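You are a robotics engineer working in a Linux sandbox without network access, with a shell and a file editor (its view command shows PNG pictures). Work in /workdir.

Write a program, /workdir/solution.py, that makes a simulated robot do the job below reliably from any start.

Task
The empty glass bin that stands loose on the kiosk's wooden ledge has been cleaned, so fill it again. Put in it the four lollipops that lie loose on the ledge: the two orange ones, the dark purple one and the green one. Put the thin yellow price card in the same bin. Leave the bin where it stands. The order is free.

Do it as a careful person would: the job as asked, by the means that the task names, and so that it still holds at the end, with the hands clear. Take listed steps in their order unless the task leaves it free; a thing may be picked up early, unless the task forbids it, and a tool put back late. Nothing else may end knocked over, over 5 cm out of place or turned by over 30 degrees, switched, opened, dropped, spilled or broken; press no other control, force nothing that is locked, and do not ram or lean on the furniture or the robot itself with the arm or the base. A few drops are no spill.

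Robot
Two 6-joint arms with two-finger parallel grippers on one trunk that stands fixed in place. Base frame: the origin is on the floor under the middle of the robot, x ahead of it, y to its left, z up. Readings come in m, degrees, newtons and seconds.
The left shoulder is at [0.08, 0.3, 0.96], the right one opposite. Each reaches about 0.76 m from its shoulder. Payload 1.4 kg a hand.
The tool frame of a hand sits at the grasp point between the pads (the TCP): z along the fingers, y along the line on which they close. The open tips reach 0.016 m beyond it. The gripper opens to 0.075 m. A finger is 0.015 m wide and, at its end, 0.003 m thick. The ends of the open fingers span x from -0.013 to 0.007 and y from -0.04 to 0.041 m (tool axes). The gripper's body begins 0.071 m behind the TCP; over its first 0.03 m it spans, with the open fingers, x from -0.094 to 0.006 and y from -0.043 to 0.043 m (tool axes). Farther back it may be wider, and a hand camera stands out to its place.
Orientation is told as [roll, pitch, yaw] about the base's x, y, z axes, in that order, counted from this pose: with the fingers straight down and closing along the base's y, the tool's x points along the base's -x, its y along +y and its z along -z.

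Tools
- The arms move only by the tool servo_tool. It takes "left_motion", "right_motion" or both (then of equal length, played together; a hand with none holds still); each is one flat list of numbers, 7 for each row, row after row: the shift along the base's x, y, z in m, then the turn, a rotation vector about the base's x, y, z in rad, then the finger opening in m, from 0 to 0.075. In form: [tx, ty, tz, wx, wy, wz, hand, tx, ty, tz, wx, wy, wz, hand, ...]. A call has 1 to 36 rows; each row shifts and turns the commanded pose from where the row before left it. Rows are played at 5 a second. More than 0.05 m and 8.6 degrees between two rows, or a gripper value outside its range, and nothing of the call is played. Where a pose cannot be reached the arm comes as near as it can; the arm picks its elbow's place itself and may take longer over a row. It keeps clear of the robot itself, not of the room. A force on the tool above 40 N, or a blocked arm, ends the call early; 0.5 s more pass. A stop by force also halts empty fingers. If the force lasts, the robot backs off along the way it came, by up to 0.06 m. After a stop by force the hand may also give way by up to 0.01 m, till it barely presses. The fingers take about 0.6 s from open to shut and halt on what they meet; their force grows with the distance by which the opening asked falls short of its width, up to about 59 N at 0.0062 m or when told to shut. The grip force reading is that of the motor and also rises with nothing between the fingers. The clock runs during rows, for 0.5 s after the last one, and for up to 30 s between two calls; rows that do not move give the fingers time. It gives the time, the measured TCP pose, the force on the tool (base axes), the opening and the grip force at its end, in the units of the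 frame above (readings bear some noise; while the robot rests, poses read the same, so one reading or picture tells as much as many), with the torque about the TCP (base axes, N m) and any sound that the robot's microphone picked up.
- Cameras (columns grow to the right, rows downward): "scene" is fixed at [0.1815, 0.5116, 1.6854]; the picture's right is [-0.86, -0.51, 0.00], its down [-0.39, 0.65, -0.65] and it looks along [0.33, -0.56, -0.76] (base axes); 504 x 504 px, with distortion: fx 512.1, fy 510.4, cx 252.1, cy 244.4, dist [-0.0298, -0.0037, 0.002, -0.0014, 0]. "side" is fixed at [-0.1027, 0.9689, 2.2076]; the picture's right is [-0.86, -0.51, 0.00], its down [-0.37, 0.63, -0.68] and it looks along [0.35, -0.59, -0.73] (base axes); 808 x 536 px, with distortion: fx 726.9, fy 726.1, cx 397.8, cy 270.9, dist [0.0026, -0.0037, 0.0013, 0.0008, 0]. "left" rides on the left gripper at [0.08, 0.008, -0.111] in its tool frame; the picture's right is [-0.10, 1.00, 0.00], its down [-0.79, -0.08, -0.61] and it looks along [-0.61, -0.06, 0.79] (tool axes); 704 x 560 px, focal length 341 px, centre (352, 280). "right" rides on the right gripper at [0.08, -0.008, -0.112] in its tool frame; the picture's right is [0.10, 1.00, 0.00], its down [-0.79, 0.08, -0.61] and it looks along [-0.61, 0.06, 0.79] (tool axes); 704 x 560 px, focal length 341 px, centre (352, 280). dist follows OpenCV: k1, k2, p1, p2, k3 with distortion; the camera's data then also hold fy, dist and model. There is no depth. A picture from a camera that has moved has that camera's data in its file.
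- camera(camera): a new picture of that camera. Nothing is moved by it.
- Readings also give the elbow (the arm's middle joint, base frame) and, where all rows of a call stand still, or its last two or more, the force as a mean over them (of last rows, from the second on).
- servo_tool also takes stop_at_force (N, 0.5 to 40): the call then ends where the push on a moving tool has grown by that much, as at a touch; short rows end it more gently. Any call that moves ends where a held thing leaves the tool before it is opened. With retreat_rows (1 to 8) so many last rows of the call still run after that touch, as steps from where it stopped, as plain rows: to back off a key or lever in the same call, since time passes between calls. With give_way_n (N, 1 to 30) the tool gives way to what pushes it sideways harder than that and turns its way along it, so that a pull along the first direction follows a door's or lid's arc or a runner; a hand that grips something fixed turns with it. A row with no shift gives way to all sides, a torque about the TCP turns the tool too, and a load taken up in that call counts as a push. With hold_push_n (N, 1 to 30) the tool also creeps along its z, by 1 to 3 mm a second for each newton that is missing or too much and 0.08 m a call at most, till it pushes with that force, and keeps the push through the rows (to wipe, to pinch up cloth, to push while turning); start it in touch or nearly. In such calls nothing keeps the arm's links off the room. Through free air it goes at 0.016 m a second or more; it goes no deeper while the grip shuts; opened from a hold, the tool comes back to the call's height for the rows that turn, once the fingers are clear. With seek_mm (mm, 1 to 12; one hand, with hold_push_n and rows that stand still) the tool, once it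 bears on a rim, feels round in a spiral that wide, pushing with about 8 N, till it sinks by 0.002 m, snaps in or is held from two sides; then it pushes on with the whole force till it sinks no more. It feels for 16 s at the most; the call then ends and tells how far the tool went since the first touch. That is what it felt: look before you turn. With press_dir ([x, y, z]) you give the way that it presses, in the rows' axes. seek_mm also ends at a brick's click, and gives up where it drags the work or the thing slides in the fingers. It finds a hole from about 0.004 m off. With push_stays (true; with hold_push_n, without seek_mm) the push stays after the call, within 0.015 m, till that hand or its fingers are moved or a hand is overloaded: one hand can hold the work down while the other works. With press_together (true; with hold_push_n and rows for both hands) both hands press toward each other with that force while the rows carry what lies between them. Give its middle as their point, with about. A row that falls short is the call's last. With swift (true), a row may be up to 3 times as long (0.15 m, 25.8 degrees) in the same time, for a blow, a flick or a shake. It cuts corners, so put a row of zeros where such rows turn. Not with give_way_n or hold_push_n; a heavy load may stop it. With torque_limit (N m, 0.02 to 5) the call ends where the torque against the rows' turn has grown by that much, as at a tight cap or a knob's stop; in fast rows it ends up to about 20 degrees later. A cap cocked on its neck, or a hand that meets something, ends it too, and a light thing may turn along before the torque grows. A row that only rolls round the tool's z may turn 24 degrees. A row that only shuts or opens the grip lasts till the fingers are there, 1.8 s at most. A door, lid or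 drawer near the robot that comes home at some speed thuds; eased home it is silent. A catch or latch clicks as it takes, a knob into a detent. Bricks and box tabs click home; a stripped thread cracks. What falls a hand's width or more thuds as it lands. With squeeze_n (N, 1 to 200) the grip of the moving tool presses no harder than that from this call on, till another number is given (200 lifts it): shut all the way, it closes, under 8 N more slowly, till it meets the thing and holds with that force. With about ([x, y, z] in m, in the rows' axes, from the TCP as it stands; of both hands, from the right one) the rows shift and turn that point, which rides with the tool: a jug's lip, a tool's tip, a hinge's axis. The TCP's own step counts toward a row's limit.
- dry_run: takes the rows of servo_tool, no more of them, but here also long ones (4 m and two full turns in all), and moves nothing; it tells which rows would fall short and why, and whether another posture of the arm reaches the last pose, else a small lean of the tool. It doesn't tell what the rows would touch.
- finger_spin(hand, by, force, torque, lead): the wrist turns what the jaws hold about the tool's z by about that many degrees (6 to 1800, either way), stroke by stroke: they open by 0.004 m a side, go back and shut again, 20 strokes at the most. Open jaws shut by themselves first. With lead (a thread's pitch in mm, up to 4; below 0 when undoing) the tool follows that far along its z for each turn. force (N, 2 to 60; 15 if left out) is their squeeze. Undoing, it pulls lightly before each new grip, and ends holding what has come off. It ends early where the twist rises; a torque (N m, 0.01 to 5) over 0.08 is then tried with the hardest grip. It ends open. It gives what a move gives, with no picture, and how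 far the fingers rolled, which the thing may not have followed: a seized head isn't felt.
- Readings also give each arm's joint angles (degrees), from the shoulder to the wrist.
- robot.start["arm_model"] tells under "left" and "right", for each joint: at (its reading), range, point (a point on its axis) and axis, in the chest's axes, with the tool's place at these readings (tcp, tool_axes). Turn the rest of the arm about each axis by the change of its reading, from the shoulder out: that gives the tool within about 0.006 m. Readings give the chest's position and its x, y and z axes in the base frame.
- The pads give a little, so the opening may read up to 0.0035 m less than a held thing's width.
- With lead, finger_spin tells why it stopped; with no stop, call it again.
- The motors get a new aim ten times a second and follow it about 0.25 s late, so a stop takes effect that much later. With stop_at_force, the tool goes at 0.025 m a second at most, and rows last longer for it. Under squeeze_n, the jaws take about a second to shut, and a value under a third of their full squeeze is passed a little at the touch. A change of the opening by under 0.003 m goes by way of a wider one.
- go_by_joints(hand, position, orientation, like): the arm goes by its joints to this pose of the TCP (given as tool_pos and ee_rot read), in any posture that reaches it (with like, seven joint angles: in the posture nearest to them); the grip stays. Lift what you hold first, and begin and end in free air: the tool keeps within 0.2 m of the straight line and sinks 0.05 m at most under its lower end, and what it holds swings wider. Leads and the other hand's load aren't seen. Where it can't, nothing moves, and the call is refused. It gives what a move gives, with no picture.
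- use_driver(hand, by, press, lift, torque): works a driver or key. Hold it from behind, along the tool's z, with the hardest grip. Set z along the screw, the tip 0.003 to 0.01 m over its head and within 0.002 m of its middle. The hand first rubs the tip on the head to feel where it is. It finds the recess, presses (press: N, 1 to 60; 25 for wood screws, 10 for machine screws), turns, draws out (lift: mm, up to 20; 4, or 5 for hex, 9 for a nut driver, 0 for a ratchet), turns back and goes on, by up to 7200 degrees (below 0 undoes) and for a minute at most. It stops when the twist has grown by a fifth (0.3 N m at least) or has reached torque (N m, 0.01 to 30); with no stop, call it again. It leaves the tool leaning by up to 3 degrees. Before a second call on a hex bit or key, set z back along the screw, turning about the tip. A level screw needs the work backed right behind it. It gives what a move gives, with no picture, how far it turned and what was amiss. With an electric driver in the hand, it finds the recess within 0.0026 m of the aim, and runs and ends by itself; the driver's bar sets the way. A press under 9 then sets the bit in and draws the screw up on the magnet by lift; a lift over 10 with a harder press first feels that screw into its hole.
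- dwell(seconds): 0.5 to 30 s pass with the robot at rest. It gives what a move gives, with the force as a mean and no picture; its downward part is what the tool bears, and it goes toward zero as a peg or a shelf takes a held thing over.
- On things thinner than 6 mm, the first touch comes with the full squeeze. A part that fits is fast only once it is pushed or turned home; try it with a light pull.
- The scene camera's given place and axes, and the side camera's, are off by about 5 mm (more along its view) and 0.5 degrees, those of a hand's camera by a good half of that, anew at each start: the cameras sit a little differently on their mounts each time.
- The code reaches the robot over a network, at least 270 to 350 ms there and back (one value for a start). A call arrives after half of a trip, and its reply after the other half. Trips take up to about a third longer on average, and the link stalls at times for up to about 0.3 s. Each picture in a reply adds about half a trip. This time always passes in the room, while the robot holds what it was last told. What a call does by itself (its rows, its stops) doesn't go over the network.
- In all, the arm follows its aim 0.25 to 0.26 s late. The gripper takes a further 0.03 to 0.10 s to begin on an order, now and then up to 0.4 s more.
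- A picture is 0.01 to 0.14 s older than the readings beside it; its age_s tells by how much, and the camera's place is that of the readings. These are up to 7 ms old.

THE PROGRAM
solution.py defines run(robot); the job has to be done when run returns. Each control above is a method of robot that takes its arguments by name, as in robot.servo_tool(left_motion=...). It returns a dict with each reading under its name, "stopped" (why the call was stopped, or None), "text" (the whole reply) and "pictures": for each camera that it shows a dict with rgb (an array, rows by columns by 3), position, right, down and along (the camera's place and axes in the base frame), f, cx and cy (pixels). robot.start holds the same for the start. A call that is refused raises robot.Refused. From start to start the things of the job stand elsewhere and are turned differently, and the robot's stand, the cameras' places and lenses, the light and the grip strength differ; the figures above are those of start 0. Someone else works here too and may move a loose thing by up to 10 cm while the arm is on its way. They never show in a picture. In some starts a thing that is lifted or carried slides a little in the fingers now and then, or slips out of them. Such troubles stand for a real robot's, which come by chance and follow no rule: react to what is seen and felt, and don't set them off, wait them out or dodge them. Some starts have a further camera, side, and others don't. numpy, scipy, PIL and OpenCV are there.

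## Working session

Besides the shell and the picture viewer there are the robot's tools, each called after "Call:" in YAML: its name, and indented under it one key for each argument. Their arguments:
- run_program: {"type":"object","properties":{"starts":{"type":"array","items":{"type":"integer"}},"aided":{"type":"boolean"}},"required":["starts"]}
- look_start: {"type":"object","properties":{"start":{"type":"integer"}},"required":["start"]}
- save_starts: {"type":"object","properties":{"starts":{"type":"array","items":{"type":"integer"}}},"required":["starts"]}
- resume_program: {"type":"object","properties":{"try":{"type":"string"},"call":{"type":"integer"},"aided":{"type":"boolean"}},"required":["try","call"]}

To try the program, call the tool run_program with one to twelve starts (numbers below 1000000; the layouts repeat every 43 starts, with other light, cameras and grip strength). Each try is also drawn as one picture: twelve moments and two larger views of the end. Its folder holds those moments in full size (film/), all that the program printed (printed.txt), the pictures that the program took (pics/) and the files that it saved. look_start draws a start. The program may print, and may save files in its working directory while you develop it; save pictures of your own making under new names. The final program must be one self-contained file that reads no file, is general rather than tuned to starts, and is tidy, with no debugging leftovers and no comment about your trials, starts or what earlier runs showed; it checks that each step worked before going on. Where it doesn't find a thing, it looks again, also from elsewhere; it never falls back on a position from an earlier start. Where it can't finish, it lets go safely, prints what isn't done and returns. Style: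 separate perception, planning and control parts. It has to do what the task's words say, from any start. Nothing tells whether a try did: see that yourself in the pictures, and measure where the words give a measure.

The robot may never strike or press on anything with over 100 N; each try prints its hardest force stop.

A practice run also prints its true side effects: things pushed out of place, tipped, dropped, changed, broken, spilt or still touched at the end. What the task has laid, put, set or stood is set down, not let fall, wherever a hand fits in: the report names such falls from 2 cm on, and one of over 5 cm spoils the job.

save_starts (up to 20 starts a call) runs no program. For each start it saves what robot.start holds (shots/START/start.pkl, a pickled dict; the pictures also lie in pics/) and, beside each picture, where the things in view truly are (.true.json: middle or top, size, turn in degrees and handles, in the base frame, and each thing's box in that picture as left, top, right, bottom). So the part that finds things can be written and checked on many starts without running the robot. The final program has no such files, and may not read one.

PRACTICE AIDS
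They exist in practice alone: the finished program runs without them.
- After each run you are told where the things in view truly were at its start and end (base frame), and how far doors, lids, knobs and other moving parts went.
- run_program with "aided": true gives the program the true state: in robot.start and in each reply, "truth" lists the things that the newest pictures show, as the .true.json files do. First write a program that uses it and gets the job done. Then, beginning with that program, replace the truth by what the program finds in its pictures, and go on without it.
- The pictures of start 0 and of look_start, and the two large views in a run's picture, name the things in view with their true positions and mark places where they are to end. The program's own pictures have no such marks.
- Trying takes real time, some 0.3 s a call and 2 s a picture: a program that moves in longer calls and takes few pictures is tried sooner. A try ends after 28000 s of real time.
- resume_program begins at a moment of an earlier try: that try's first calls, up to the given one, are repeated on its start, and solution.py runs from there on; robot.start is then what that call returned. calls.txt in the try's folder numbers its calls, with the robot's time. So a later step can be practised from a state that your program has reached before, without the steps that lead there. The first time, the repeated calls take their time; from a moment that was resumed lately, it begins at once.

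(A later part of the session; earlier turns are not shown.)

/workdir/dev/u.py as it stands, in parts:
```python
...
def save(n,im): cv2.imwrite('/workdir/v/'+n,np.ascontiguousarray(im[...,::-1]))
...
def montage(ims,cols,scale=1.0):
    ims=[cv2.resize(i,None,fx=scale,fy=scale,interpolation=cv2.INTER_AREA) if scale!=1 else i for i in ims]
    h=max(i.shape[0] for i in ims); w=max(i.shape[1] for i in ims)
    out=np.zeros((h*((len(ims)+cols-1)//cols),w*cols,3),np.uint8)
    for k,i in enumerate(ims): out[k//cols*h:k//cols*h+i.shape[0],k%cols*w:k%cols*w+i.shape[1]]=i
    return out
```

Call:
run_program:
  starts: [301,302,303,304,305,306,307,308,309,310,311,312]
  aided: false

```text
start 301: the program ran to its end; ended at 732 s after 312 calls; force stops 0; side effects: none; picture: runs/028_start301/film.png
truly, at the start (base frame, m): price card middle [0.545, -0.235, 0.931], turned -90.0 degrees; $ 250 glass bin top [0.565, -0.035, 0.934], turned -90.0 degrees; lollipop middle [0.565, 0.098, 0.939], turned -30.0 degrees; lollipop middle [0.584, 0.141, 0.939], turned -15.0 degrees; lollipop middle [0.658, -0.175, 0.939], turned -93.0 degrees; dotted lollipop middle [0.668, 0.135, 0.939], turned -60.0 degrees; chocolate wafer middle [0.557, -0.337, 0.941], turned -4.0 degrees; chocolate wafer middle [0.557, -0.337, 0.957], turned -4.0 degrees; key fob middle [0.567, 0.241, 0.936], turned -125.0 degrees; taped note middle [0.497, -0.475, 0.878]; mobile phone middle [0.6, 0.328, 0.935], turned -91.0 degrees; delivery note middle [0.602, 0.269, 0.93]; blue wafer carton middle [0.59, -0.339, 0.964], turned -94.0 degrees; delivery note middle [0.608, 0.276, 0.931]; brass door key middle [0.608, 0.258, 0.932], turned to -0.0 degrees (shut -35.0, open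 100.0); steel door key middle [0.61, 0.267, 0.934], turned to 0.0 degrees (shut -35.0, open 100.0)
truly, at the end (base frame, m): price card middle [0.566, -0.02, 0.969], turned -18.0 degrees; $ 250 glass bin top [0.565, -0.035, 0.934], turned -90.0 degrees; lollipop middle [0.582, -0.04, 0.943], turned 27.0 degrees; lollipop middle [0.574, -0.033, 0.947], turned -27.0 degrees; lollipop middle [0.557, -0.033, 0.958], turned -156.0 degrees; dotted lollipop middle [0.627, -0.028, 0.943], turned -76.0 degrees; wrapped toffee middle [0.556, -0.447, 1.038], turned 75.0 degrees; taped note middle [0.497, -0.475, 0.878]; wrapped mint middle [0.546, 0.492, 1.039], turned 93.0 degrees; wrapped mint middle [0.556, 0.471, 1.021], turned 165.0 degrees; chocolate wafer middle [0.557, -0.337, 0.957], turned -4.0 degrees; wrapped mint middle [0.556, 0.482, 1.032], turned -127.0 degrees; wrapped mint middle [0.546, 0.511, 1.028], turned 89.0 degrees; chocolate wafer middle [0.557, -0.337, 0.941], turned -4.0 degrees; wrapped toffee middle [0.576, -0.443, 1.055], turned -20.0 degrees; wrapped mint middle [0.546, 0.492, 0.961], turned 93.0 degrees
truly, parts that move: brass door key turns from -35 (shut) to 100 (open) degrees: -0 at the start, -0 to -0 on the way, -0 at the end; steel door key turns from -35 (shut) to 100 (open) degrees: 0 at the start, 0 to 0 on the way, 0 at the end
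The lollipops and the card are in the bin.

start 302: the program ran to its end; ended at 742 s after 308 calls; force stops 0; side effects: none; picture: runs/028_start302/film.png
truly, at the start (base frame, m): price card middle [0.545, -0.185, 0.931], turned -90.0 degrees; $ 250 glass bin top [0.568, 0.011, 0.934], turned 90.0 degrees; lollipop middle [0.565, 0.148, 0.939], turned -30.0 degrees; lollipop middle [0.584, 0.191, 0.939], turned -15.0 degrees; lollipop middle [0.621, -0.156, 0.939], turned -104.0 degrees; dotted lollipop middle [0.676, 0.144, 0.939], turned -80.0 degrees; taped note middle [0.497, -0.425, 0.878]; key fob middle [0.567, 0.291, 0.936], turned -125.0 degrees; chocolate wafer middle [0.557, -0.287, 0.957], turned -4.0 degrees; delivery note middle [0.602, 0.319, 0.93]; blue wafer carton middle [0.59, -0.289, 0.964], turned -94.0 degrees; brass door key middle [0.608, 0.308, 0.932], turned to -0.0 degrees (shut -35.0, open 100.0); delivery note middle [0.608, 0.326, 0.931]; steel door key middle [0.61, 0.317, 0.934], turned to 0.0 degrees (shut -35.0, open 100.0); sealed wafer carton middle [0.582, -0.399, 0.958], turned -94.0 degrees; mobile phone middle [0.6, 0.378, 0.935], turned -91.0 degrees
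truly, at the end (base frame, m): price card middle [0.544, 0.033, 0.959], turned 0.0 degrees; $ 250 glass bin top [0.568, 0.011, 0.934], turned 90.0 degrees; lollipop middle [0.57, 0.014, 0.943], turned 20.0 degrees; lollipop middle [0.604, 0.02, 0.943], turned 44.0 degrees; lollipop middle [0.608, 0.028, 0.95], turned -44.0 degrees; dotted lollipop middle [0.597, 0.018, 0.948], turned -20.0 degrees; wrapped toffee middle [0.556, -0.397, 1.038], turned 75.0 degrees; taped note middle [0.497, -0.425, 0.878]; wrapped toffee middle [0.565, -0.447, 1.038], turned -41.0 degrees; wrapped toffee middle [0.554, -0.484, 1.038], turned 56.0 degrees; wrapped toffee middle [0.558, -0.47, 1.07], turned -59.0 degrees; wrapped toffee middle [0.559, -0.473, 1.054], turned -46.0 degrees; wrapped bonbon middle [0.55, -0.426, 1.166], turned 101.0 degrees; wrapped toffee middle [0.574, -0.455, 1.054], turned 134.0 degrees; chocolate wafer middle [0.557, -0.287, 0.957], turned -4.0 degrees; wrapped bonbon middle [0.546, -0.389, 1.192], turned -95.0 degrees
truly, parts that move: brass door key turns from -35 (shut) to 100 (open) degrees: -0 at the start, -0 to -0 on the way, -0 at the end; steel door key turns from -35 (shut) to 100 (open) degrees: 0 at the start, 0 to 0 on the way, 0 at the end
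The lollipops and the card are in the bin.

start 303: the program ran to its end; ended at 721 s after 301 calls; force stops 0; side effects: none; picture: runs/028_start303/film.png
truly, at the start (base frame, m): price card middle [0.482, -0.181, 0.931], turned -98.0 degrees; $ 250 glass bin top [0.515, 0.015, 0.934], turned -90.0 degrees; lollipop middle [0.515, 0.148, 0.939], turned -30.0 degrees; lollipop middle [0.534, 0.191, 0.939], turned -15.0 degrees; lollipop middle [0.566, -0.184, 0.939], turned -74.0 degrees; dotted lollipop middle [0.605, 0.135, 0.938], turned -2.0 degrees; taped note middle [0.447, -0.425, 0.878]; chocolate wafer middle [0.507, -0.287, 0.957], turned -4.0 degrees; key fob middle [0.517, 0.291, 0.936], turned -125.0 degrees; blue wafer carton middle [0.54, -0.289, 0.964], turned -94.0 degrees; delivery note middle [0.552, 0.319, 0.93]; sealed wafer carton middle [0.532, -0.399, 0.958], turned -94.0 degrees; brass door key middle [0.558, 0.308, 0.932], turned to -0.0 degrees (shut -35.0, open 100.0); delivery note middle [0.558, 0.326, 0.931]; steel door key middle [0.56, 0.317, 0.934], turned to 0.0 degrees (shut -35.0, open 100.0); mobile phone middle [0.55, 0.378, 0.935], turned -91.0 degrees
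truly, at the end (base frame, m): price card middle [0.513, 0.019, 0.973], turned -41.0 degrees; $ 250 glass bin top [0.515, 0.015, 0.934], turned -90.0 degrees; lollipop middle [0.518, 0.02, 0.943], turned 33.0 degrees; lollipop middle [0.539, 0.02, 0.943], turned -63.0 degrees; lollipop middle [0.515, 0.023, 0.947], turned -21.0 degrees; dotted lollipop middle [0.562, 0.002, 0.943], turned 55.0 degrees; wrapped toffee middle [0.506, -0.397, 1.038], turned 75.0 degrees; wrapped toffee middle [0.515, -0.447, 1.038], turned -41.0 degrees; wrapped toffee middle [0.508, -0.47, 1.07], turned -59.0 degrees; taped note middle [0.447, -0.425, 0.878]; wrapped toffee middle [0.509, -0.473, 1.054], turned -46.0 degrees; wrapped toffee middle [0.504, -0.484, 1.038], turned 56.0 degrees; wrapped toffee middle [0.524, -0.455, 1.054], turned 134.0 degrees; wrapped bonbon middle [0.5, -0.426, 1.166], turned 101.0 degrees; chocolate wafer middle [0.507, -0.287, 0.957], turned -4.0 degrees; wrapped bonbon middle [0.511, -0.379, 1.166], turned 179.0 degrees
truly, parts that move: brass door key turns from -35 (shut) to 100 (open) degrees: -0 at the start, -0 to -0 on the way, -0 at the end; steel door key turns from -35 (shut) to 100 (open) degrees: 0 at the start, 0 to 0 on the way, 0 at the end
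The lollipops and the card are in the bin.

start 304: the program ran to its end; ended at 826 s after 357 calls; force stops 0; side effects: none; picture: runs/028_start304/film.png
truly, at the start (base frame, m): price card middle [0.583, -0.199, 0.931], turned -178.0 degrees; $ 250 glass bin top [0.565, 0.015, 0.934], turned -90.0 degrees; lollipop middle [0.565, 0.148, 0.939], turned -30.0 degrees; lollipop middle [0.584, 0.191, 0.939], turned -15.0 degrees; lollipop middle [0.627, -0.098, 0.939], turned -17.0 degrees; dotted lollipop middle [0.661, 0.2, 0.938], turned 0.0 degrees; taped note middle [0.497, -0.425, 0.878]; chocolate wafer middle [0.557, -0.287, 0.941], turned -4.0 degrees; key fob middle [0.567, 0.291, 0.936], turned -125.0 degrees; chocolate wafer middle [0.557, -0.287, 0.957], turned -4.0 degrees; delivery note middle [0.602, 0.319, 0.93]; blue wafer carton middle [0.59, -0.289, 0.964], turned -94.0 degrees; brass door key middle [0.608, 0.308, 0.932], turned to -0.0 degrees (shut -35.0, open 100.0); delivery note middle [0.608, 0.326, 0.931]; steel door key middle [0.61, 0.317, 0.934], turned to 0.0 degrees (shut -35.0, open 100.0); mobile phone middle [0.6, 0.378, 0.935], turned -91.0 degrees
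truly, at the end (base frame, m): price card middle [0.583, 0.011, 0.958], turned -156.0 degrees; $ 250 glass bin top [0.564, 0.015, 0.934], turned -90.0 degrees; lollipop middle [0.572, -0.009, 0.943], turned 29.0 degrees; lollipop middle [0.603, 0.026, 0.943], turned -46.0 degrees; lollipop middle [0.574, 0.033, 0.947], turned -18.0 degrees; dotted lollipop middle [0.596, -0.005, 0.943], turned -36.0 degrees; taped note middle [0.497, -0.425, 0.878]; wrapped bonbon middle [0.55, -0.426, 1.166], turned 101.0 degrees; chocolate wafer middle [0.557, -0.287, 0.957], turned -4.0 degrees; wrapped bonbon middle [0.561, -0.379, 1.166], turned 179.0 degrees; wrapped bonbon middle [0.546, -0.389, 1.192], turned -95.0 degrees; chocolate wafer middle [0.557, -0.287, 0.941], turned -4.0 degrees; wrapped toffee middle [0.585, -0.434, 1.042], turned 134.0 degrees; sealed wafer carton middle [0.582, -0.399, 0.958], turned -94.0 degrees; wrapped bonbon middle [0.548, -0.44, 1.193], turned -87.0 degrees; wrapped mint middle [0.556, 0.521, 1.021], turned 165.0 degrees
truly, parts that move: brass door key turns from -35 (shut) to 100 (open) degrees: -0 at the start, -0 to -0 on the way, -0 at the end; steel door key turns from -35 (shut) to 100 (open) degrees: 0 at the start, 0 to 0 on the way, 0 at the end
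The lollipops and the card are in the bin.

start 305: the program ran to its end; ended at 774 s after 328 calls; force stops 0; side effects: none; picture: runs/028_start305/film.png
truly, at the start (base frame, m): price card middle [0.495, -0.235, 0.931], turned -90.0 degrees; $ 250 glass bin top [0.537, -0.047, 0.934], turned -72.0 degrees; lollipop middle [0.515, 0.098, 0.939], turned -30.0 degrees; lollipop middle [0.534, 0.141, 0.939], turned -15.0 degrees; lollipop middle [0.578, -0.183, 0.939], turned 140.0 degrees; dotted lollipop middle [0.627, 0.135, 0.939], turned -95.0 degrees; chocolate wafer middle [0.507, -0.337, 0.941], turned -4.0 degrees; chocolate wafer middle [0.507, -0.337, 0.957], turned -4.0 degrees; key fob middle [0.517, 0.241, 0.936], turned -125.0 degrees; taped note middle [0.447, -0.475, 0.878]; mobile phone middle [0.55, 0.328, 0.935], turned -91.0 degrees; delivery note middle [0.552, 0.269, 0.93]; blue wafer carton middle [0.54, -0.339, 0.964], turned -94.0 degrees; delivery note middle [0.558, 0.276, 0.931]; brass door key middle [0.558, 0.258, 0.932], turned to -0.0 degrees (shut -35.0, open 100.0); steel door key middle [0.56, 0.267, 0.934], turned to 0.0 degrees (shut -35.0, open 100.0)
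truly, at the end (base frame, m): price card middle [0.567, -0.042, 0.964], turned -74.0 degrees; $ 250 glass bin top [0.537, -0.047, 0.934], turned -72.0 degrees; lollipop middle [0.556, -0.053, 0.943], turned 57.0 degrees; lollipop middle [0.563, -0.035, 0.944], turned -12.0 degrees; lollipop middle [0.563, -0.039, 0.948], turned -142.0 degrees; dotted lollipop middle [0.541, -0.052, 0.954], turned 166.0 degrees; wrapped toffee middle [0.506, -0.447, 1.038], turned 75.0 degrees; wrapped mint middle [0.506, 0.471, 1.021], turned 165.0 degrees; wrapped mint middle [0.496, 0.492, 1.039], turned 93.0 degrees; chocolate wafer middle [0.507, -0.337, 0.957], turned -4.0 degrees; wrapped mint middle [0.506, 0.482, 1.032], turned -127.0 degrees; chocolate wafer middle [0.507, -0.337, 0.941], turned -4.0 degrees; wrapped mint middle [0.496, 0.511, 1.028], turned 89.0 degrees; chew packet middle [0.535, 0.411, 1.02], turned 1.0 degrees; wrapped mint middle [0.496, 0.492, 0.961], turned 93.0 degrees; lollipop middle [0.528, 0.501, 1.114], turned 48.0 degrees
truly, parts that move: brass door key turns from -35 (shut) to 100 (open) degrees: -0 at the start, -0 to -0 on the way, -0 at the end; steel door key turns from -35 (shut) to 100 (open) degrees: 0 at the start, 0 to 0 on the way, 0 at the end
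The lollipops and the card are in the bin.

start 306: the program ran to its end; ended at 894 s after 396 calls; force stops 0; side effects: none; picture: runs/028_start306/film.png
truly, at the start (base frame, m): price card middle [0.545, -0.185, 0.931], turned -90.0 degrees; $ 250 glass bin top [0.588, 0.003, 0.934], turned -5.0 degrees; lollipop middle [0.565, 0.148, 0.939], turned -30.0 degrees; lollipop middle [0.584, 0.191, 0.939], turned -15.0 degrees; lollipop middle [0.611, -0.191, 0.939], turned -79.0 degrees; dotted lollipop middle [0.659, 0.209, 0.938], turned -17.0 degrees; taped note middle [0.497, -0.425, 0.878]; key fob middle [0.567, 0.291, 0.936], turned -125.0 degrees; chocolate wafer middle [0.557, -0.287, 0.957], turned -4.0 degrees; delivery note middle [0.602, 0.319, 0.93]; blue wafer carton middle [0.59, -0.289, 0.964], turned -94.0 degrees; brass door key middle [0.608, 0.308, 0.932], turned to -0.0 degrees (shut -35.0, open 100.0); delivery note middle [0.608, 0.326, 0.931]; steel door key middle [0.61, 0.317, 0.934], turned to 0.0 degrees (shut -35.0, open 100.0); mobile phone middle [0.6, 0.378, 0.935], turned -91.0 degrees; sealed wafer carton middle [0.582, -0.399, 0.958], turned -94.0 degrees
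truly, at the end (base frame, m): price card middle [0.586, 0.044, 0.957], turned -5.0 degrees; $ 250 glass bin top [0.588, 0.003, 0.934], turned -5.0 degrees; lollipop middle [0.603, -0.037, 0.943], turned -136.0 degrees; lollipop middle [0.599, -0.03, 0.947], turned -65.0 degrees; lollipop middle [0.609, -0.008, 0.955], turned -126.0 degrees; dotted lollipop middle [0.605, 0.009, 0.95], turned -94.0 degrees; wrapped toffee middle [0.556, -0.397, 1.038], turned 75.0 degrees; taped note middle [0.497, -0.425, 0.878]; wrapped toffee middle [0.554, -0.484, 1.038], turned 56.0 degrees; wrapped toffee middle [0.565, -0.447, 1.038], turned -41.0 degrees; wrapped toffee middle [0.558, -0.47, 1.07], turned -59.0 degrees; wrapped toffee middle [0.559, -0.473, 1.054], turned -46.0 degrees; wrapped toffee middle [0.576, -0.393, 1.055], turned -20.0 degrees; wrapped toffee middle [0.58, -0.417, 1.052], turned 170.0 degrees; wrapped toffee middle [0.574, -0.455, 1.054], turned 134.0 degrees; wrapped bonbon middle [0.55, -0.426, 1.166], turned 101.0 degrees
truly, parts that move: brass door key turns from -35 (shut) to 100 (open) degrees: -0 at the start, -0 to -0 on the way, -0 at the end; steel door key turns from -35 (shut) to 100 (open) degrees: 0 at the start, 0 to 0 on the way, 0 at the end
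Setback: what the hand held has slipped out.
Not done. Not seen in the bin: 1 of the lollipops.

start 307: the program ran to its end; ended at 752 s after 336 calls; force stops 0; side effects: none; picture: runs/028_start307/film.png
truly, at the start (base frame, m): price card middle [0.545, -0.185, 0.931], turned -90.0 degrees; $ 250 glass bin top [0.626, 0.034, 0.934], turned 91.0 degrees; lollipop middle [0.565, 0.148, 0.939], turned -30.0 degrees; lollipop middle [0.584, 0.191, 0.939], turned -15.0 degrees; lollipop middle [0.556, -0.084, 0.939], turned -16.0 degrees; dotted lollipop middle [0.661, 0.2, 0.938], turned 0.0 degrees; taped note middle [0.497, -0.425, 0.878]; key fob middle [0.567, 0.291, 0.936], turned -125.0 degrees; chocolate wafer middle [0.557, -0.287, 0.957], turned -4.0 degrees; delivery note middle [0.602, 0.319, 0.93]; blue wafer carton middle [0.59, -0.289, 0.964], turned -94.0 degrees; brass door key middle [0.608, 0.308, 0.932], turned to -0.0 degrees (shut -35.0, open 100.0); delivery note middle [0.608, 0.326, 0.931]; steel door key middle [0.61, 0.317, 0.934], turned to 0.0 degrees (shut -35.0, open 100.0); sealed wafer carton middle [0.582, -0.399, 0.958], turned -94.0 degrees; mobile phone middle [0.6, 0.378, 0.935], turned -91.0 degrees
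truly, at the end (base frame, m): price card middle [0.628, 0.036, 0.96], turned -26.0 degrees; $ 250 glass bin top [0.626, 0.034, 0.934], turned 91.0 degrees; lollipop middle [0.633, 0.052, 0.946], turned -12.0 degrees; lollipop middle [0.62, 0.005, 0.943], turned 8.0 degrees; lollipop middle [0.642, 0.042, 0.943], turned 29.0 degrees; dotted lollipop middle [0.676, 0.046, 0.948], turned -59.0 degrees; wrapped toffee middle [0.556, -0.397, 1.038], turned 75.0 degrees; taped note middle [0.497, -0.425, 0.878]; wrapped toffee middle [0.565, -0.447, 1.038], turned -41.0 degrees; wrapped toffee middle [0.554, -0.484, 1.038], turned 56.0 degrees; wrapped toffee middle [0.558, -0.47, 1.07], turned -59.0 degrees; wrapped toffee middle [0.559, -0.473, 1.054], turned -46.0 degrees; chocolate wafer middle [0.557, -0.287, 0.957], turned -4.0 degrees; wrapped bonbon middle [0.55, -0.426, 1.166], turned 101.0 degrees; wrapped toffee middle [0.574, -0.455, 1.054], turned 134.0 degrees; wrapped bonbon middle [0.546, -0.389, 1.192], turned -95.0 degrees
truly, parts that move: brass door key turns from -35 (shut) to 100 (open) degrees: -0 at the start, -0 to -0 on the way, -0 at the end; steel door key turns from -35 (shut) to 100 (open) degrees: 0 at the start, 0 to 0 on the way, 0 at the end
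The lollipops and the card are in the bin.

start 308: the program ran to its end; ended at 713 s after 301 calls; force stops 0; side effects: none; picture: runs/028_start308/film.png
truly, at the start (base frame, m): price card middle [0.498, -0.121, 0.931], turned 90.0 degrees; $ 250 glass bin top [0.515, 0.065, 0.934], turned -90.0 degrees; lollipop middle [0.515, 0.198, 0.939], turned -30.0 degrees; lollipop middle [0.534, 0.241, 0.939], turned -15.0 degrees; lollipop middle [0.573, -0.073, 0.939], turned 108.0 degrees; dotted lollipop middle [0.608, 0.187, 0.938], turned -30.0 degrees; taped note middle [0.447, -0.375, 0.878]; key fob middle [0.517, 0.341, 0.936], turned -125.0 degrees; chocolate wafer middle [0.507, -0.237, 0.941], turned -4.0 degrees; chocolate wafer middle [0.507, -0.237, 0.957], turned -4.0 degrees; sealed wafer carton middle [0.532, -0.349, 0.958], turned -94.0 degrees; wrapped toffee middle [0.506, -0.347, 1.038], turned 75.0 degrees; delivery note middle [0.552, 0.369, 0.93]; blue wafer carton middle [0.54, -0.239, 0.964], turned -94.0 degrees; brass door key middle [0.558, 0.358, 0.932], turned to -0.0 degrees (shut -35.0, open 100.0); steel door key middle [0.56, 0.367, 0.934], turned to 0.0 degrees (shut -35.0, open 100.0)
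truly, at the end (base frame, m): price card middle [0.517, 0.061, 0.963], turned 157.0 degrees; $ 250 glass bin top [0.515, 0.065, 0.934], turned -90.0 degrees; lollipop middle [0.525, 0.061, 0.943], turned 31.0 degrees; lollipop middle [0.555, 0.081, 0.943], turned -44.0 degrees; lollipop middle [0.513, 0.059, 0.948], turned 159.0 degrees; dotted lollipop middle [0.525, 0.076, 0.946], turned -14.0 degrees; wrapped toffee middle [0.504, -0.434, 1.038], turned 56.0 degrees; wrapped toffee middle [0.506, -0.347, 1.038], turned 75.0 degrees; wrapped toffee middle [0.509, -0.423, 1.054], turned -46.0 degrees; wrapped toffee middle [0.508, -0.42, 1.07], turned -59.0 degrees; wrapped toffee middle [0.515, -0.397, 1.038], turned -41.0 degrees; taped note middle [0.447, -0.375, 0.878]; wrapped toffee middle [0.524, -0.405, 1.054], turned 134.0 degrees; wrapped toffee middle [0.53, -0.367, 1.052], turned 170.0 degrees; wrapped toffee middle [0.524, -0.453, 1.048], turned 4.0 degrees; wrapped bonbon middle [0.5, -0.376, 1.166], turned 101.0 degrees
truly, parts that move: brass door key turns from -35 (shut) to 100 (open) degrees: -0 at the start, -0 to -0 on the way, -0 at the end; steel door key turns from -35 (shut) to 100 (open) degrees: 0 at the start, 0 to 0 on the way, 0 at the end
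The lollipops and the card are in the bin.

start 309: the program ran to its end; ended at 826 s after 352 calls; force stops 0; side effects: none; picture: runs/028_start309/film.png
truly, at the start (base frame, m): price card middle [0.592, -0.166, 0.931], turned 86.0 degrees; $ 250 glass bin top [0.634, -0.002, 0.934], turned 72.0 degrees; lollipop middle [0.615, 0.148, 0.939], turned -30.0 degrees; lollipop middle [0.634, 0.191, 0.939], turned -15.0 degrees; lollipop middle [0.685, -0.19, 0.939], turned -74.0 degrees; dotted lollipop middle [0.683, 0.232, 0.939], turned 16.0 degrees; taped note middle [0.547, -0.425, 0.878]; chocolate wafer middle [0.607, -0.287, 0.941], turned -4.0 degrees; key fob middle [0.617, 0.291, 0.936], turned -125.0 degrees; chocolate wafer middle [0.607, -0.287, 0.957], turned -4.0 degrees; delivery note middle [0.652, 0.319, 0.93]; blue wafer carton middle [0.64, -0.289, 0.964], turned -94.0 degrees; brass door key middle [0.658, 0.308, 0.932], turned to -0.0 degrees (shut -35.0, open 100.0); delivery note middle [0.658, 0.326, 0.931]; sealed wafer carton middle [0.632, -0.399, 0.958], turned -94.0 degrees; steel door key middle [0.66, 0.317, 0.934], turned to 0.0 degrees (shut -35.0, open 100.0)
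truly, at the end (base frame, m): price card middle [0.62, -0.001, 0.963], turned 170.0 degrees; $ 250 glass bin top [0.634, -0.002, 0.934], turned 71.0 degrees; lollipop middle [0.653, -0.004, 0.943], turned 15.0 degrees; lollipop middle [0.658, 0.03, 0.943], turned -24.0 degrees; lollipop middle [0.667, -0.011, 0.951], turned -52.0 degrees; dotted lollipop middle [0.632, 0.002, 0.948], turned -17.0 degrees; taped note middle [0.547, -0.425, 0.878]; wrapped toffee middle [0.606, -0.397, 1.038], turned 75.0 degrees; wrapped toffee middle [0.604, -0.484, 1.038], turned 56.0 degrees; wrapped toffee middle [0.615, -0.447, 1.038], turned -41.0 degrees; wrapped toffee middle [0.608, -0.47, 1.07], turned -59.0 degrees; wrapped toffee middle [0.609, -0.473, 1.054], turned -46.0 degrees; wrapped toffee middle [0.626, -0.393, 1.055], turned -20.0 degrees; wrapped bonbon middle [0.6, -0.426, 1.166], turned 101.0 degrees; wrapped toffee middle [0.63, -0.417, 1.052], turned 170.0 degrees; wrapped toffee middle [0.624, -0.455, 1.054], turned 134.0 degrees
truly, parts that move: brass door key turns from -35 (shut) to 100 (open) degrees: -0 at the start, -0 to -0 on the way, -0 at the end; steel door key turns from -35 (shut) to 100 (open) degrees: 0 at the start, 0 to 0 on the way, 0 at the end
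The lollipops and the card are in the bin.

start 310: the program ran to its end; ended at 824 s after 352 calls; force stops 0; side effects: none; picture: runs/028_start310/film.png
truly, at the start (base frame, m): price card middle [0.581, -0.191, 0.931], turned 164.0 degrees; $ 250 glass bin top [0.58, 0.013, 0.934], turned -105.0 degrees; lollipop middle [0.565, 0.148, 0.939], turned -30.0 degrees; lollipop middle [0.584, 0.191, 0.939], turned -15.0 degrees; lollipop middle [0.667, -0.132, 0.939], turned -88.0 degrees; dotted lollipop middle [0.661, 0.2, 0.938], turned 0.0 degrees; taped note middle [0.497, -0.425, 0.878]; chocolate wafer middle [0.557, -0.287, 0.957], turned -4.0 degrees; key fob middle [0.567, 0.291, 0.936], turned -125.0 degrees; blue wafer carton middle [0.59, -0.289, 0.964], turned -94.0 degrees; delivery note middle [0.602, 0.319, 0.93]; brass door key middle [0.608, 0.308, 0.932], turned to -0.0 degrees (shut -35.0, open 100.0); delivery note middle [0.608, 0.326, 0.931]; sealed wafer carton middle [0.582, -0.399, 0.958], turned -94.0 degrees; steel door key middle [0.61, 0.317, 0.934], turned to 0.0 degrees (shut -35.0, open 100.0); mobile phone middle [0.6, 0.378, 0.935], turned -91.0 degrees
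truly, at the end (base frame, m): price card middle [0.599, 0.002, 0.962], turned 175.0 degrees; $ 250 glass bin top [0.58, 0.013, 0.934], turned -105.0 degrees; lollipop middle [0.605, 0.004, 0.943], turned -4.0 degrees; lollipop middle [0.616, 0.045, 0.943], turned -17.0 degrees; lollipop middle [0.606, -0.005, 0.95], turned -140.0 degrees; dotted lollipop middle [0.61, -0.005, 0.946], turned -83.0 degrees; wrapped toffee middle [0.556, -0.397, 1.038], turned 75.0 degrees; taped note middle [0.497, -0.425, 0.878]; wrapped toffee middle [0.554, -0.484, 1.038], turned 56.0 degrees; wrapped toffee middle [0.565, -0.447, 1.038], turned -41.0 degrees; wrapped toffee middle [0.558, -0.47, 1.07], turned -59.0 degrees; wrapped toffee middle [0.559, -0.473, 1.054], turned -46.0 degrees; wrapped toffee middle [0.576, -0.393, 1.055], turned -20.0 degrees; wrapped toffee middle [0.58, -0.417, 1.052], turned 170.0 degrees; wrapped toffee middle [0.574, -0.455, 1.054], turned 134.0 degrees; wrapped bonbon middle [0.55, -0.426, 1.166], turned 101.0 degrees
truly, parts that move: brass door key turns from -35 (shut) to 100 (open) degrees: -0 at the start, -0 to -0 on the way, -0 at the end; steel door key turns from -35 (shut) to 100 (open) degrees: 0 at the start, 0 to 0 on the way, 0 at the end
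The lollipops and the card are in the bin.

start 311: the program ran to its end; ended at 934 s after 403 calls; force stops 0; side effects: none; picture: runs/028_start311/film.png
truly, at the start (base frame, m): price card middle [0.535, -0.121, 0.931], turned -77.0 degrees; $ 250 glass bin top [0.56, 0.019, 0.934], turned 90.0 degrees; lollipop middle [0.565, 0.148, 0.939], turned -30.0 degrees; lollipop middle [0.584, 0.191, 0.939], turned -15.0 degrees; lollipop middle [0.588, -0.214, 0.939], turned 172.0 degrees; dotted lollipop middle [0.661, 0.2, 0.938], turned 0.0 degrees; taped note middle [0.497, -0.425, 0.878]; chocolate wafer middle [0.557, -0.287, 0.941], turned -4.0 degrees; key fob middle [0.567, 0.291, 0.936], turned -125.0 degrees; chocolate wafer middle [0.557, -0.287, 0.957], turned -4.0 degrees; delivery note middle [0.602, 0.319, 0.93]; blue wafer carton middle [0.59, -0.289, 0.964], turned -94.0 degrees; brass door key middle [0.608, 0.308, 0.932], turned to -0.0 degrees (shut -35.0, open 100.0); delivery note middle [0.608, 0.326, 0.931]; steel door key middle [0.61, 0.317, 0.934], turned to 0.0 degrees (shut -35.0, open 100.0); sealed wafer carton middle [0.582, -0.399, 0.958], turned -94.0 degrees
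truly, at the end (base frame, m): price card middle [0.585, 0.021, 0.964], turned 1.0 degrees; $ 250 glass bin top [0.56, 0.019, 0.934], turned 90.0 degrees; lollipop middle [0.567, 0.026, 0.943], turned 25.0 degrees; lollipop middle [0.59, 0.025, 0.943], turned -89.0 degrees; lollipop middle [0.578, 0.023, 0.948], turned 170.0 degrees; dotted lollipop middle [0.588, 0.018, 0.953], turned -49.0 degrees; wrapped toffee middle [0.556, -0.397, 1.038], turned 75.0 degrees; taped note middle [0.497, -0.425, 0.878]; wrapped toffee middle [0.565, -0.447, 1.038], turned -41.0 degrees; wrapped toffee middle [0.554, -0.484, 1.038], turned 56.0 degrees; wrapped toffee middle [0.558, -0.47, 1.07], turned -59.0 degrees; wrapped toffee middle [0.559, -0.473, 1.054], turned -46.0 degrees; wrapped toffee middle [0.576, -0.393, 1.055], turned -20.0 degrees; wrapped toffee middle [0.58, -0.417, 1.052], turned 170.0 degrees; wrapped bonbon middle [0.55, -0.426, 1.166], turned 101.0 degrees; wrapped toffee middle [0.574, -0.455, 1.054], turned 134.0 degrees
truly, parts that move: brass door key turns from -35 (shut) to 100 (open) degrees: -0 at the start, -0 to -0 on the way, -0 at the end; steel door key turns from -35 (shut) to 100 (open) degrees: 0 at the start, 0 to 0 on the way, 0 at the end
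Setback: the card isn't under the fingertips.
The lollipops and the card are in the bin.

start 312: the program ran to its end; ended at 764 s after 317 calls; force stops 0; side effects: none; picture: runs/028_start312/film.png
truly, at the start (base frame, m): price card middle [0.545, -0.185, 0.931], turned -90.0 degrees; $ 250 glass bin top [0.568, -0.007, 0.934], turned 87.0 degrees; lollipop middle [0.565, 0.148, 0.939], turned -30.0 degrees; lollipop middle [0.584, 0.191, 0.939], turned -15.0 degrees; lollipop middle [0.636, -0.141, 0.939], turned -11.0 degrees; dotted lollipop middle [0.662, 0.175, 0.938], turned -25.0 degrees; taped note middle [0.497, -0.425, 0.878]; chocolate wafer middle [0.557, -0.287, 0.941], turned -4.0 degrees; key fob middle [0.567, 0.291, 0.936], turned -125.0 degrees; chocolate wafer middle [0.557, -0.287, 0.957], turned -4.0 degrees; blue wafer carton middle [0.59, -0.289, 0.964], turned -94.0 degrees; delivery note middle [0.602, 0.319, 0.93]; brass door key middle [0.608, 0.308, 0.932], turned to -0.0 degrees (shut -35.0, open 100.0); delivery note middle [0.608, 0.326, 0.931]; steel door key middle [0.61, 0.317, 0.934], turned to 0.0 degrees (shut -35.0, open 100.0); sealed wafer carton middle [0.582, -0.399, 0.958], turned -94.0 degrees
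truly, at the end (base frame, m): price card middle [0.569, 0.002, 0.963], turned -9.0 degrees; $ 250 glass bin top [0.568, -0.007, 0.934], turned 87.0 degrees; lollipop middle [0.58, -0.013, 0.943], turned 32.0 degrees; lollipop middle [0.587, 0.0, 0.945], turned -20.0 degrees; lollipop middle [0.617, -0.001, 0.946], turned 55.0 degrees; dotted lollipop middle [0.564, -0.008, 0.948], turned 6.0 degrees; wrapped toffee middle [0.556, -0.397, 1.038], turned 75.0 degrees; taped note middle [0.497, -0.425, 0.878]; wrapped toffee middle [0.565, -0.447, 1.038], turned -41.0 degrees; wrapped toffee middle [0.554, -0.484, 1.038], turned 56.0 degrees; wrapped toffee middle [0.558, -0.47, 1.07], turned -59.0 degrees; wrapped toffee middle [0.576, -0.393, 1.055], turned -20.0 degrees; wrapped toffee middle [0.559, -0.473, 1.054], turned -46.0 degrees; wrapped toffee middle [0.58, -0.417, 1.052], turned 170.0 degrees; wrapped bonbon middle [0.55, -0.426, 1.166], turned 101.0 degrees; wrapped toffee middle [0.574, -0.455, 1.054], turned 134.0 degrees
truly, parts that move: brass door key turns from -35 (shut) to 100 (open) degrees: -0 at the start, -0 to -0 on the way, -0 at the end; steel door key turns from -35 (shut) to 100 (open) degrees: 0 at the start, 0 to 0 on the way, 0 at the end
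The lollipops and the card are in the bin.
```

View /workdir/runs/028_start306/film.png

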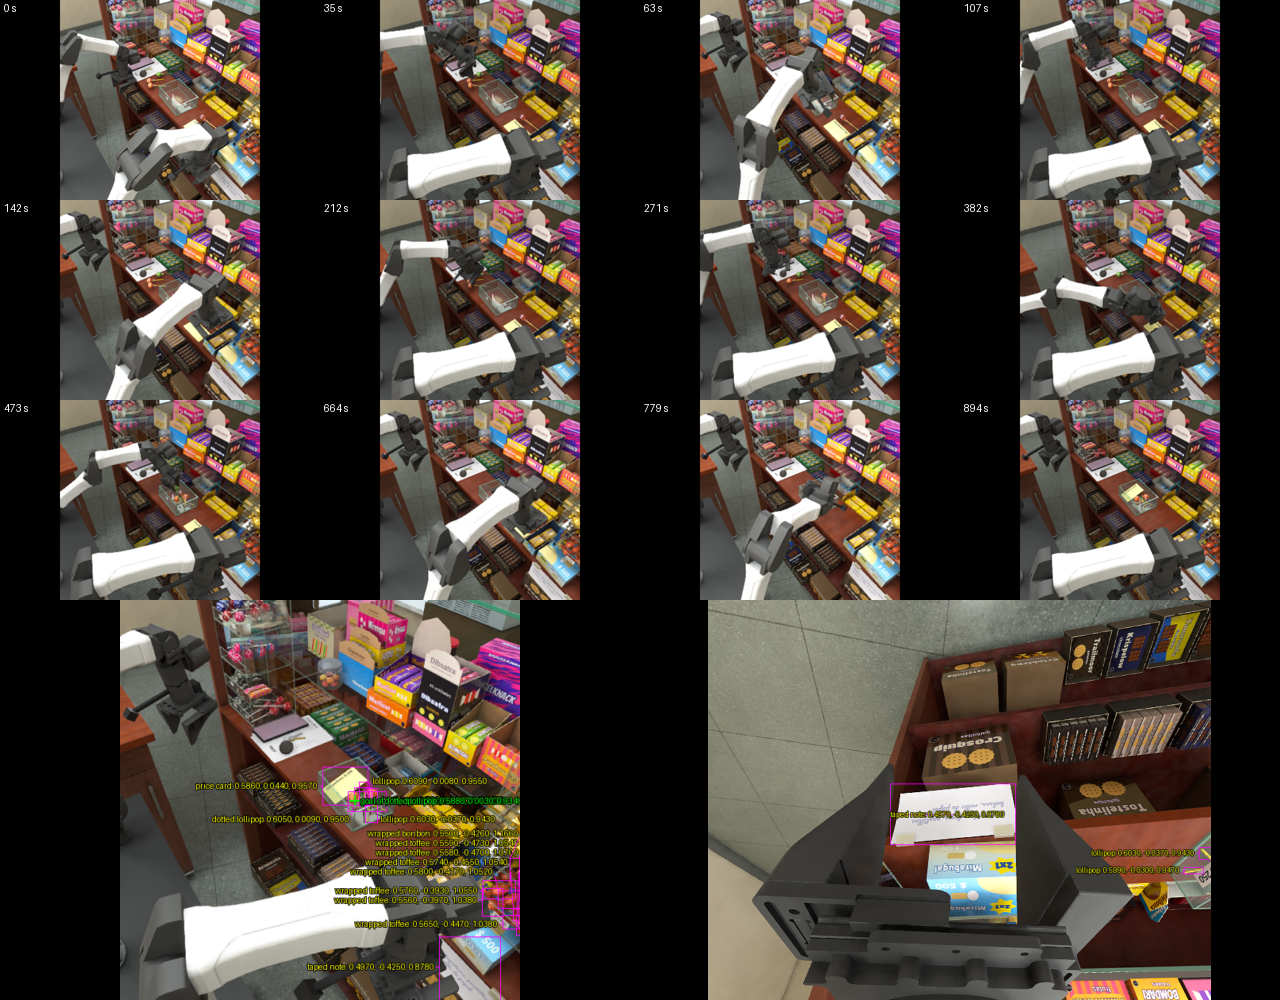

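```bash
cd /workdir; cat dev/m.py; ls runs/028_start307/pics | tail -4; ls runs/028_start307/film; ls runs/028_start306/pics | wc -l;  cat runs/028_start306/printed.txt; head -5 runs/028_start306/calls.txt
```

```text
from u import *
d=sys.argv[1]; cols=int(sys.argv[2]); sc=float(sys.argv[3])
files=sorted([f for f in glob.glob(f'/workdir/runs/{d}/pics/*.png') if not os.path.basename(f).startswith('000')],key=lambda f:int(os.path.basename(f).split('_')[0]))
ims=[]
for a in sys.argv[4:]:
    r=a.split('-')
    for k in range(int(r[0]),int(r[-1])+1):
        im=cv2.imread(files[k-1])[...,::-1].copy()
        if im.shape[0]==560: im=im[:400,82:622].copy()
        cv2.putText(im,str(k),(5,25),0,0.9,(255,255,0),2); ims.append(im)
save('m.png',montage(ims,cols,sc))
379_right.json
379_right.png
384_right.json
384_right.png
00_0s.png
01_23s.png
02_60s.png
03_85s.png
04_119s.png
05_176s.png
06_227s.png
07_323s.png
08_412s.png
09_511s.png
10_699s.png
11_752s.png
206
Setback: what the hand held has slipped out.
Not done. Not seen in the bin: 1 of the lollipops.
1 3.0 s servo_tool
2 6.0 s servo_tool
3 9.0 s servo_tool
4 10.3 s servo_tool
5 10.6 s camera
```

```bash
cd /workdir/dev; cat > m2.py <<'E'
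"""python m2.py cols scale RUN:k,k,... : crops round the picture's middle; negative k counts from the end"""
from u import *
cols=int(sys.argv[1]); sc=float(sys.argv[2]); ims=[]
for a in sys.argv[3:]:
    d,ks=a.split(':')
    files=sorted([f for f in glob.glob(f'/workdir/runs/{d}/pics/*.png') if not os.path.basename(f).startswith('000')],key=lambda f:int(os.path.basename(f).split('_')[0]))
    for k in map(int,ks.split(',')):
        im=cv2.imread(files[k-1 if k>0 else k])[...,::-1][30:330,192:512].copy()
        cv2.putText(im,d[9:]+':'+str(k),(5,20),0,0.6,(255,255,0),2); ims.append(im)
save('m.png',montage(ims,cols,sc))
E
python m2.py 4 1.0 028_start307:-13,-14,-15,-20,-21,-22,-23,-24 028_start306:-25,-26,-13,-14
```

```text
(no output)
```

View /workdir/v/m.png

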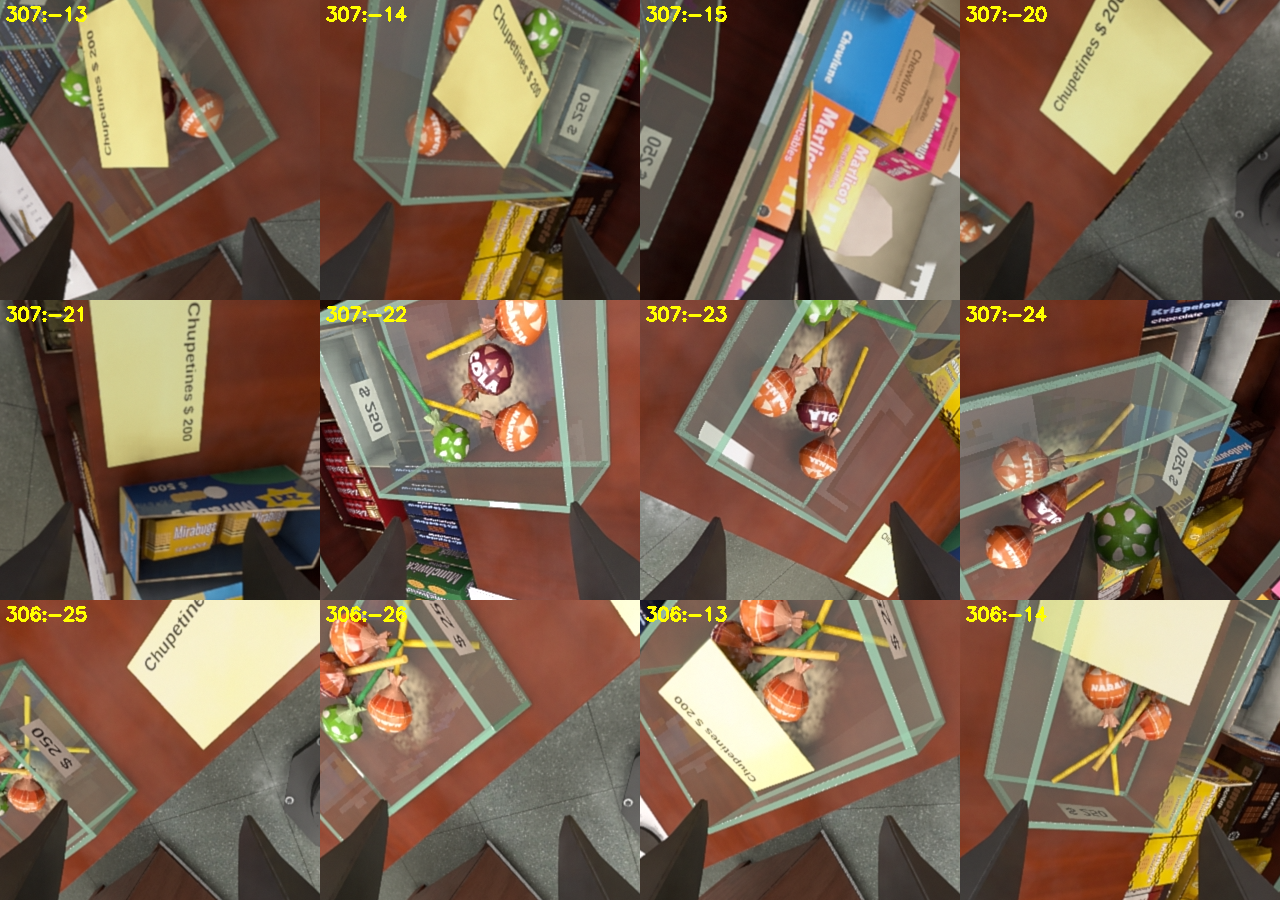

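```bash
cd /workdir/dev; python - <<'E'
from u import *
d='028_start307'
files=sorted([f for f in glob.glob(f'/workdir/runs/{d}/pics/*.png') if not os.path.basename(f).startswith('000')],key=lambda f:int(os.path.basename(f).split('_')[0]))
ims=[]
for k,(x,y) in ((-22,(180,20)),(-23,(320,0)),(-14,(300,20)),(-24,(340,90))):
    im=cv2.imread(files[k])[...,::-1][y:y+210,x:x+210]; ims.append(cv2.resize(im,None,fx=2.4,fy=2.4,interpolation=cv2.INTER_CUBIC)); print(files[k])
save('m.png',montage(ims,2,1.0))
E
```

```text
/workdir/runs/028_start307/pics/282_left.png
/workdir/runs/028_start307/pics/279_left.png
/workdir/runs/028_start307/pics/339_right.png
/workdir/runs/028_start307/pics/271_left.png
```

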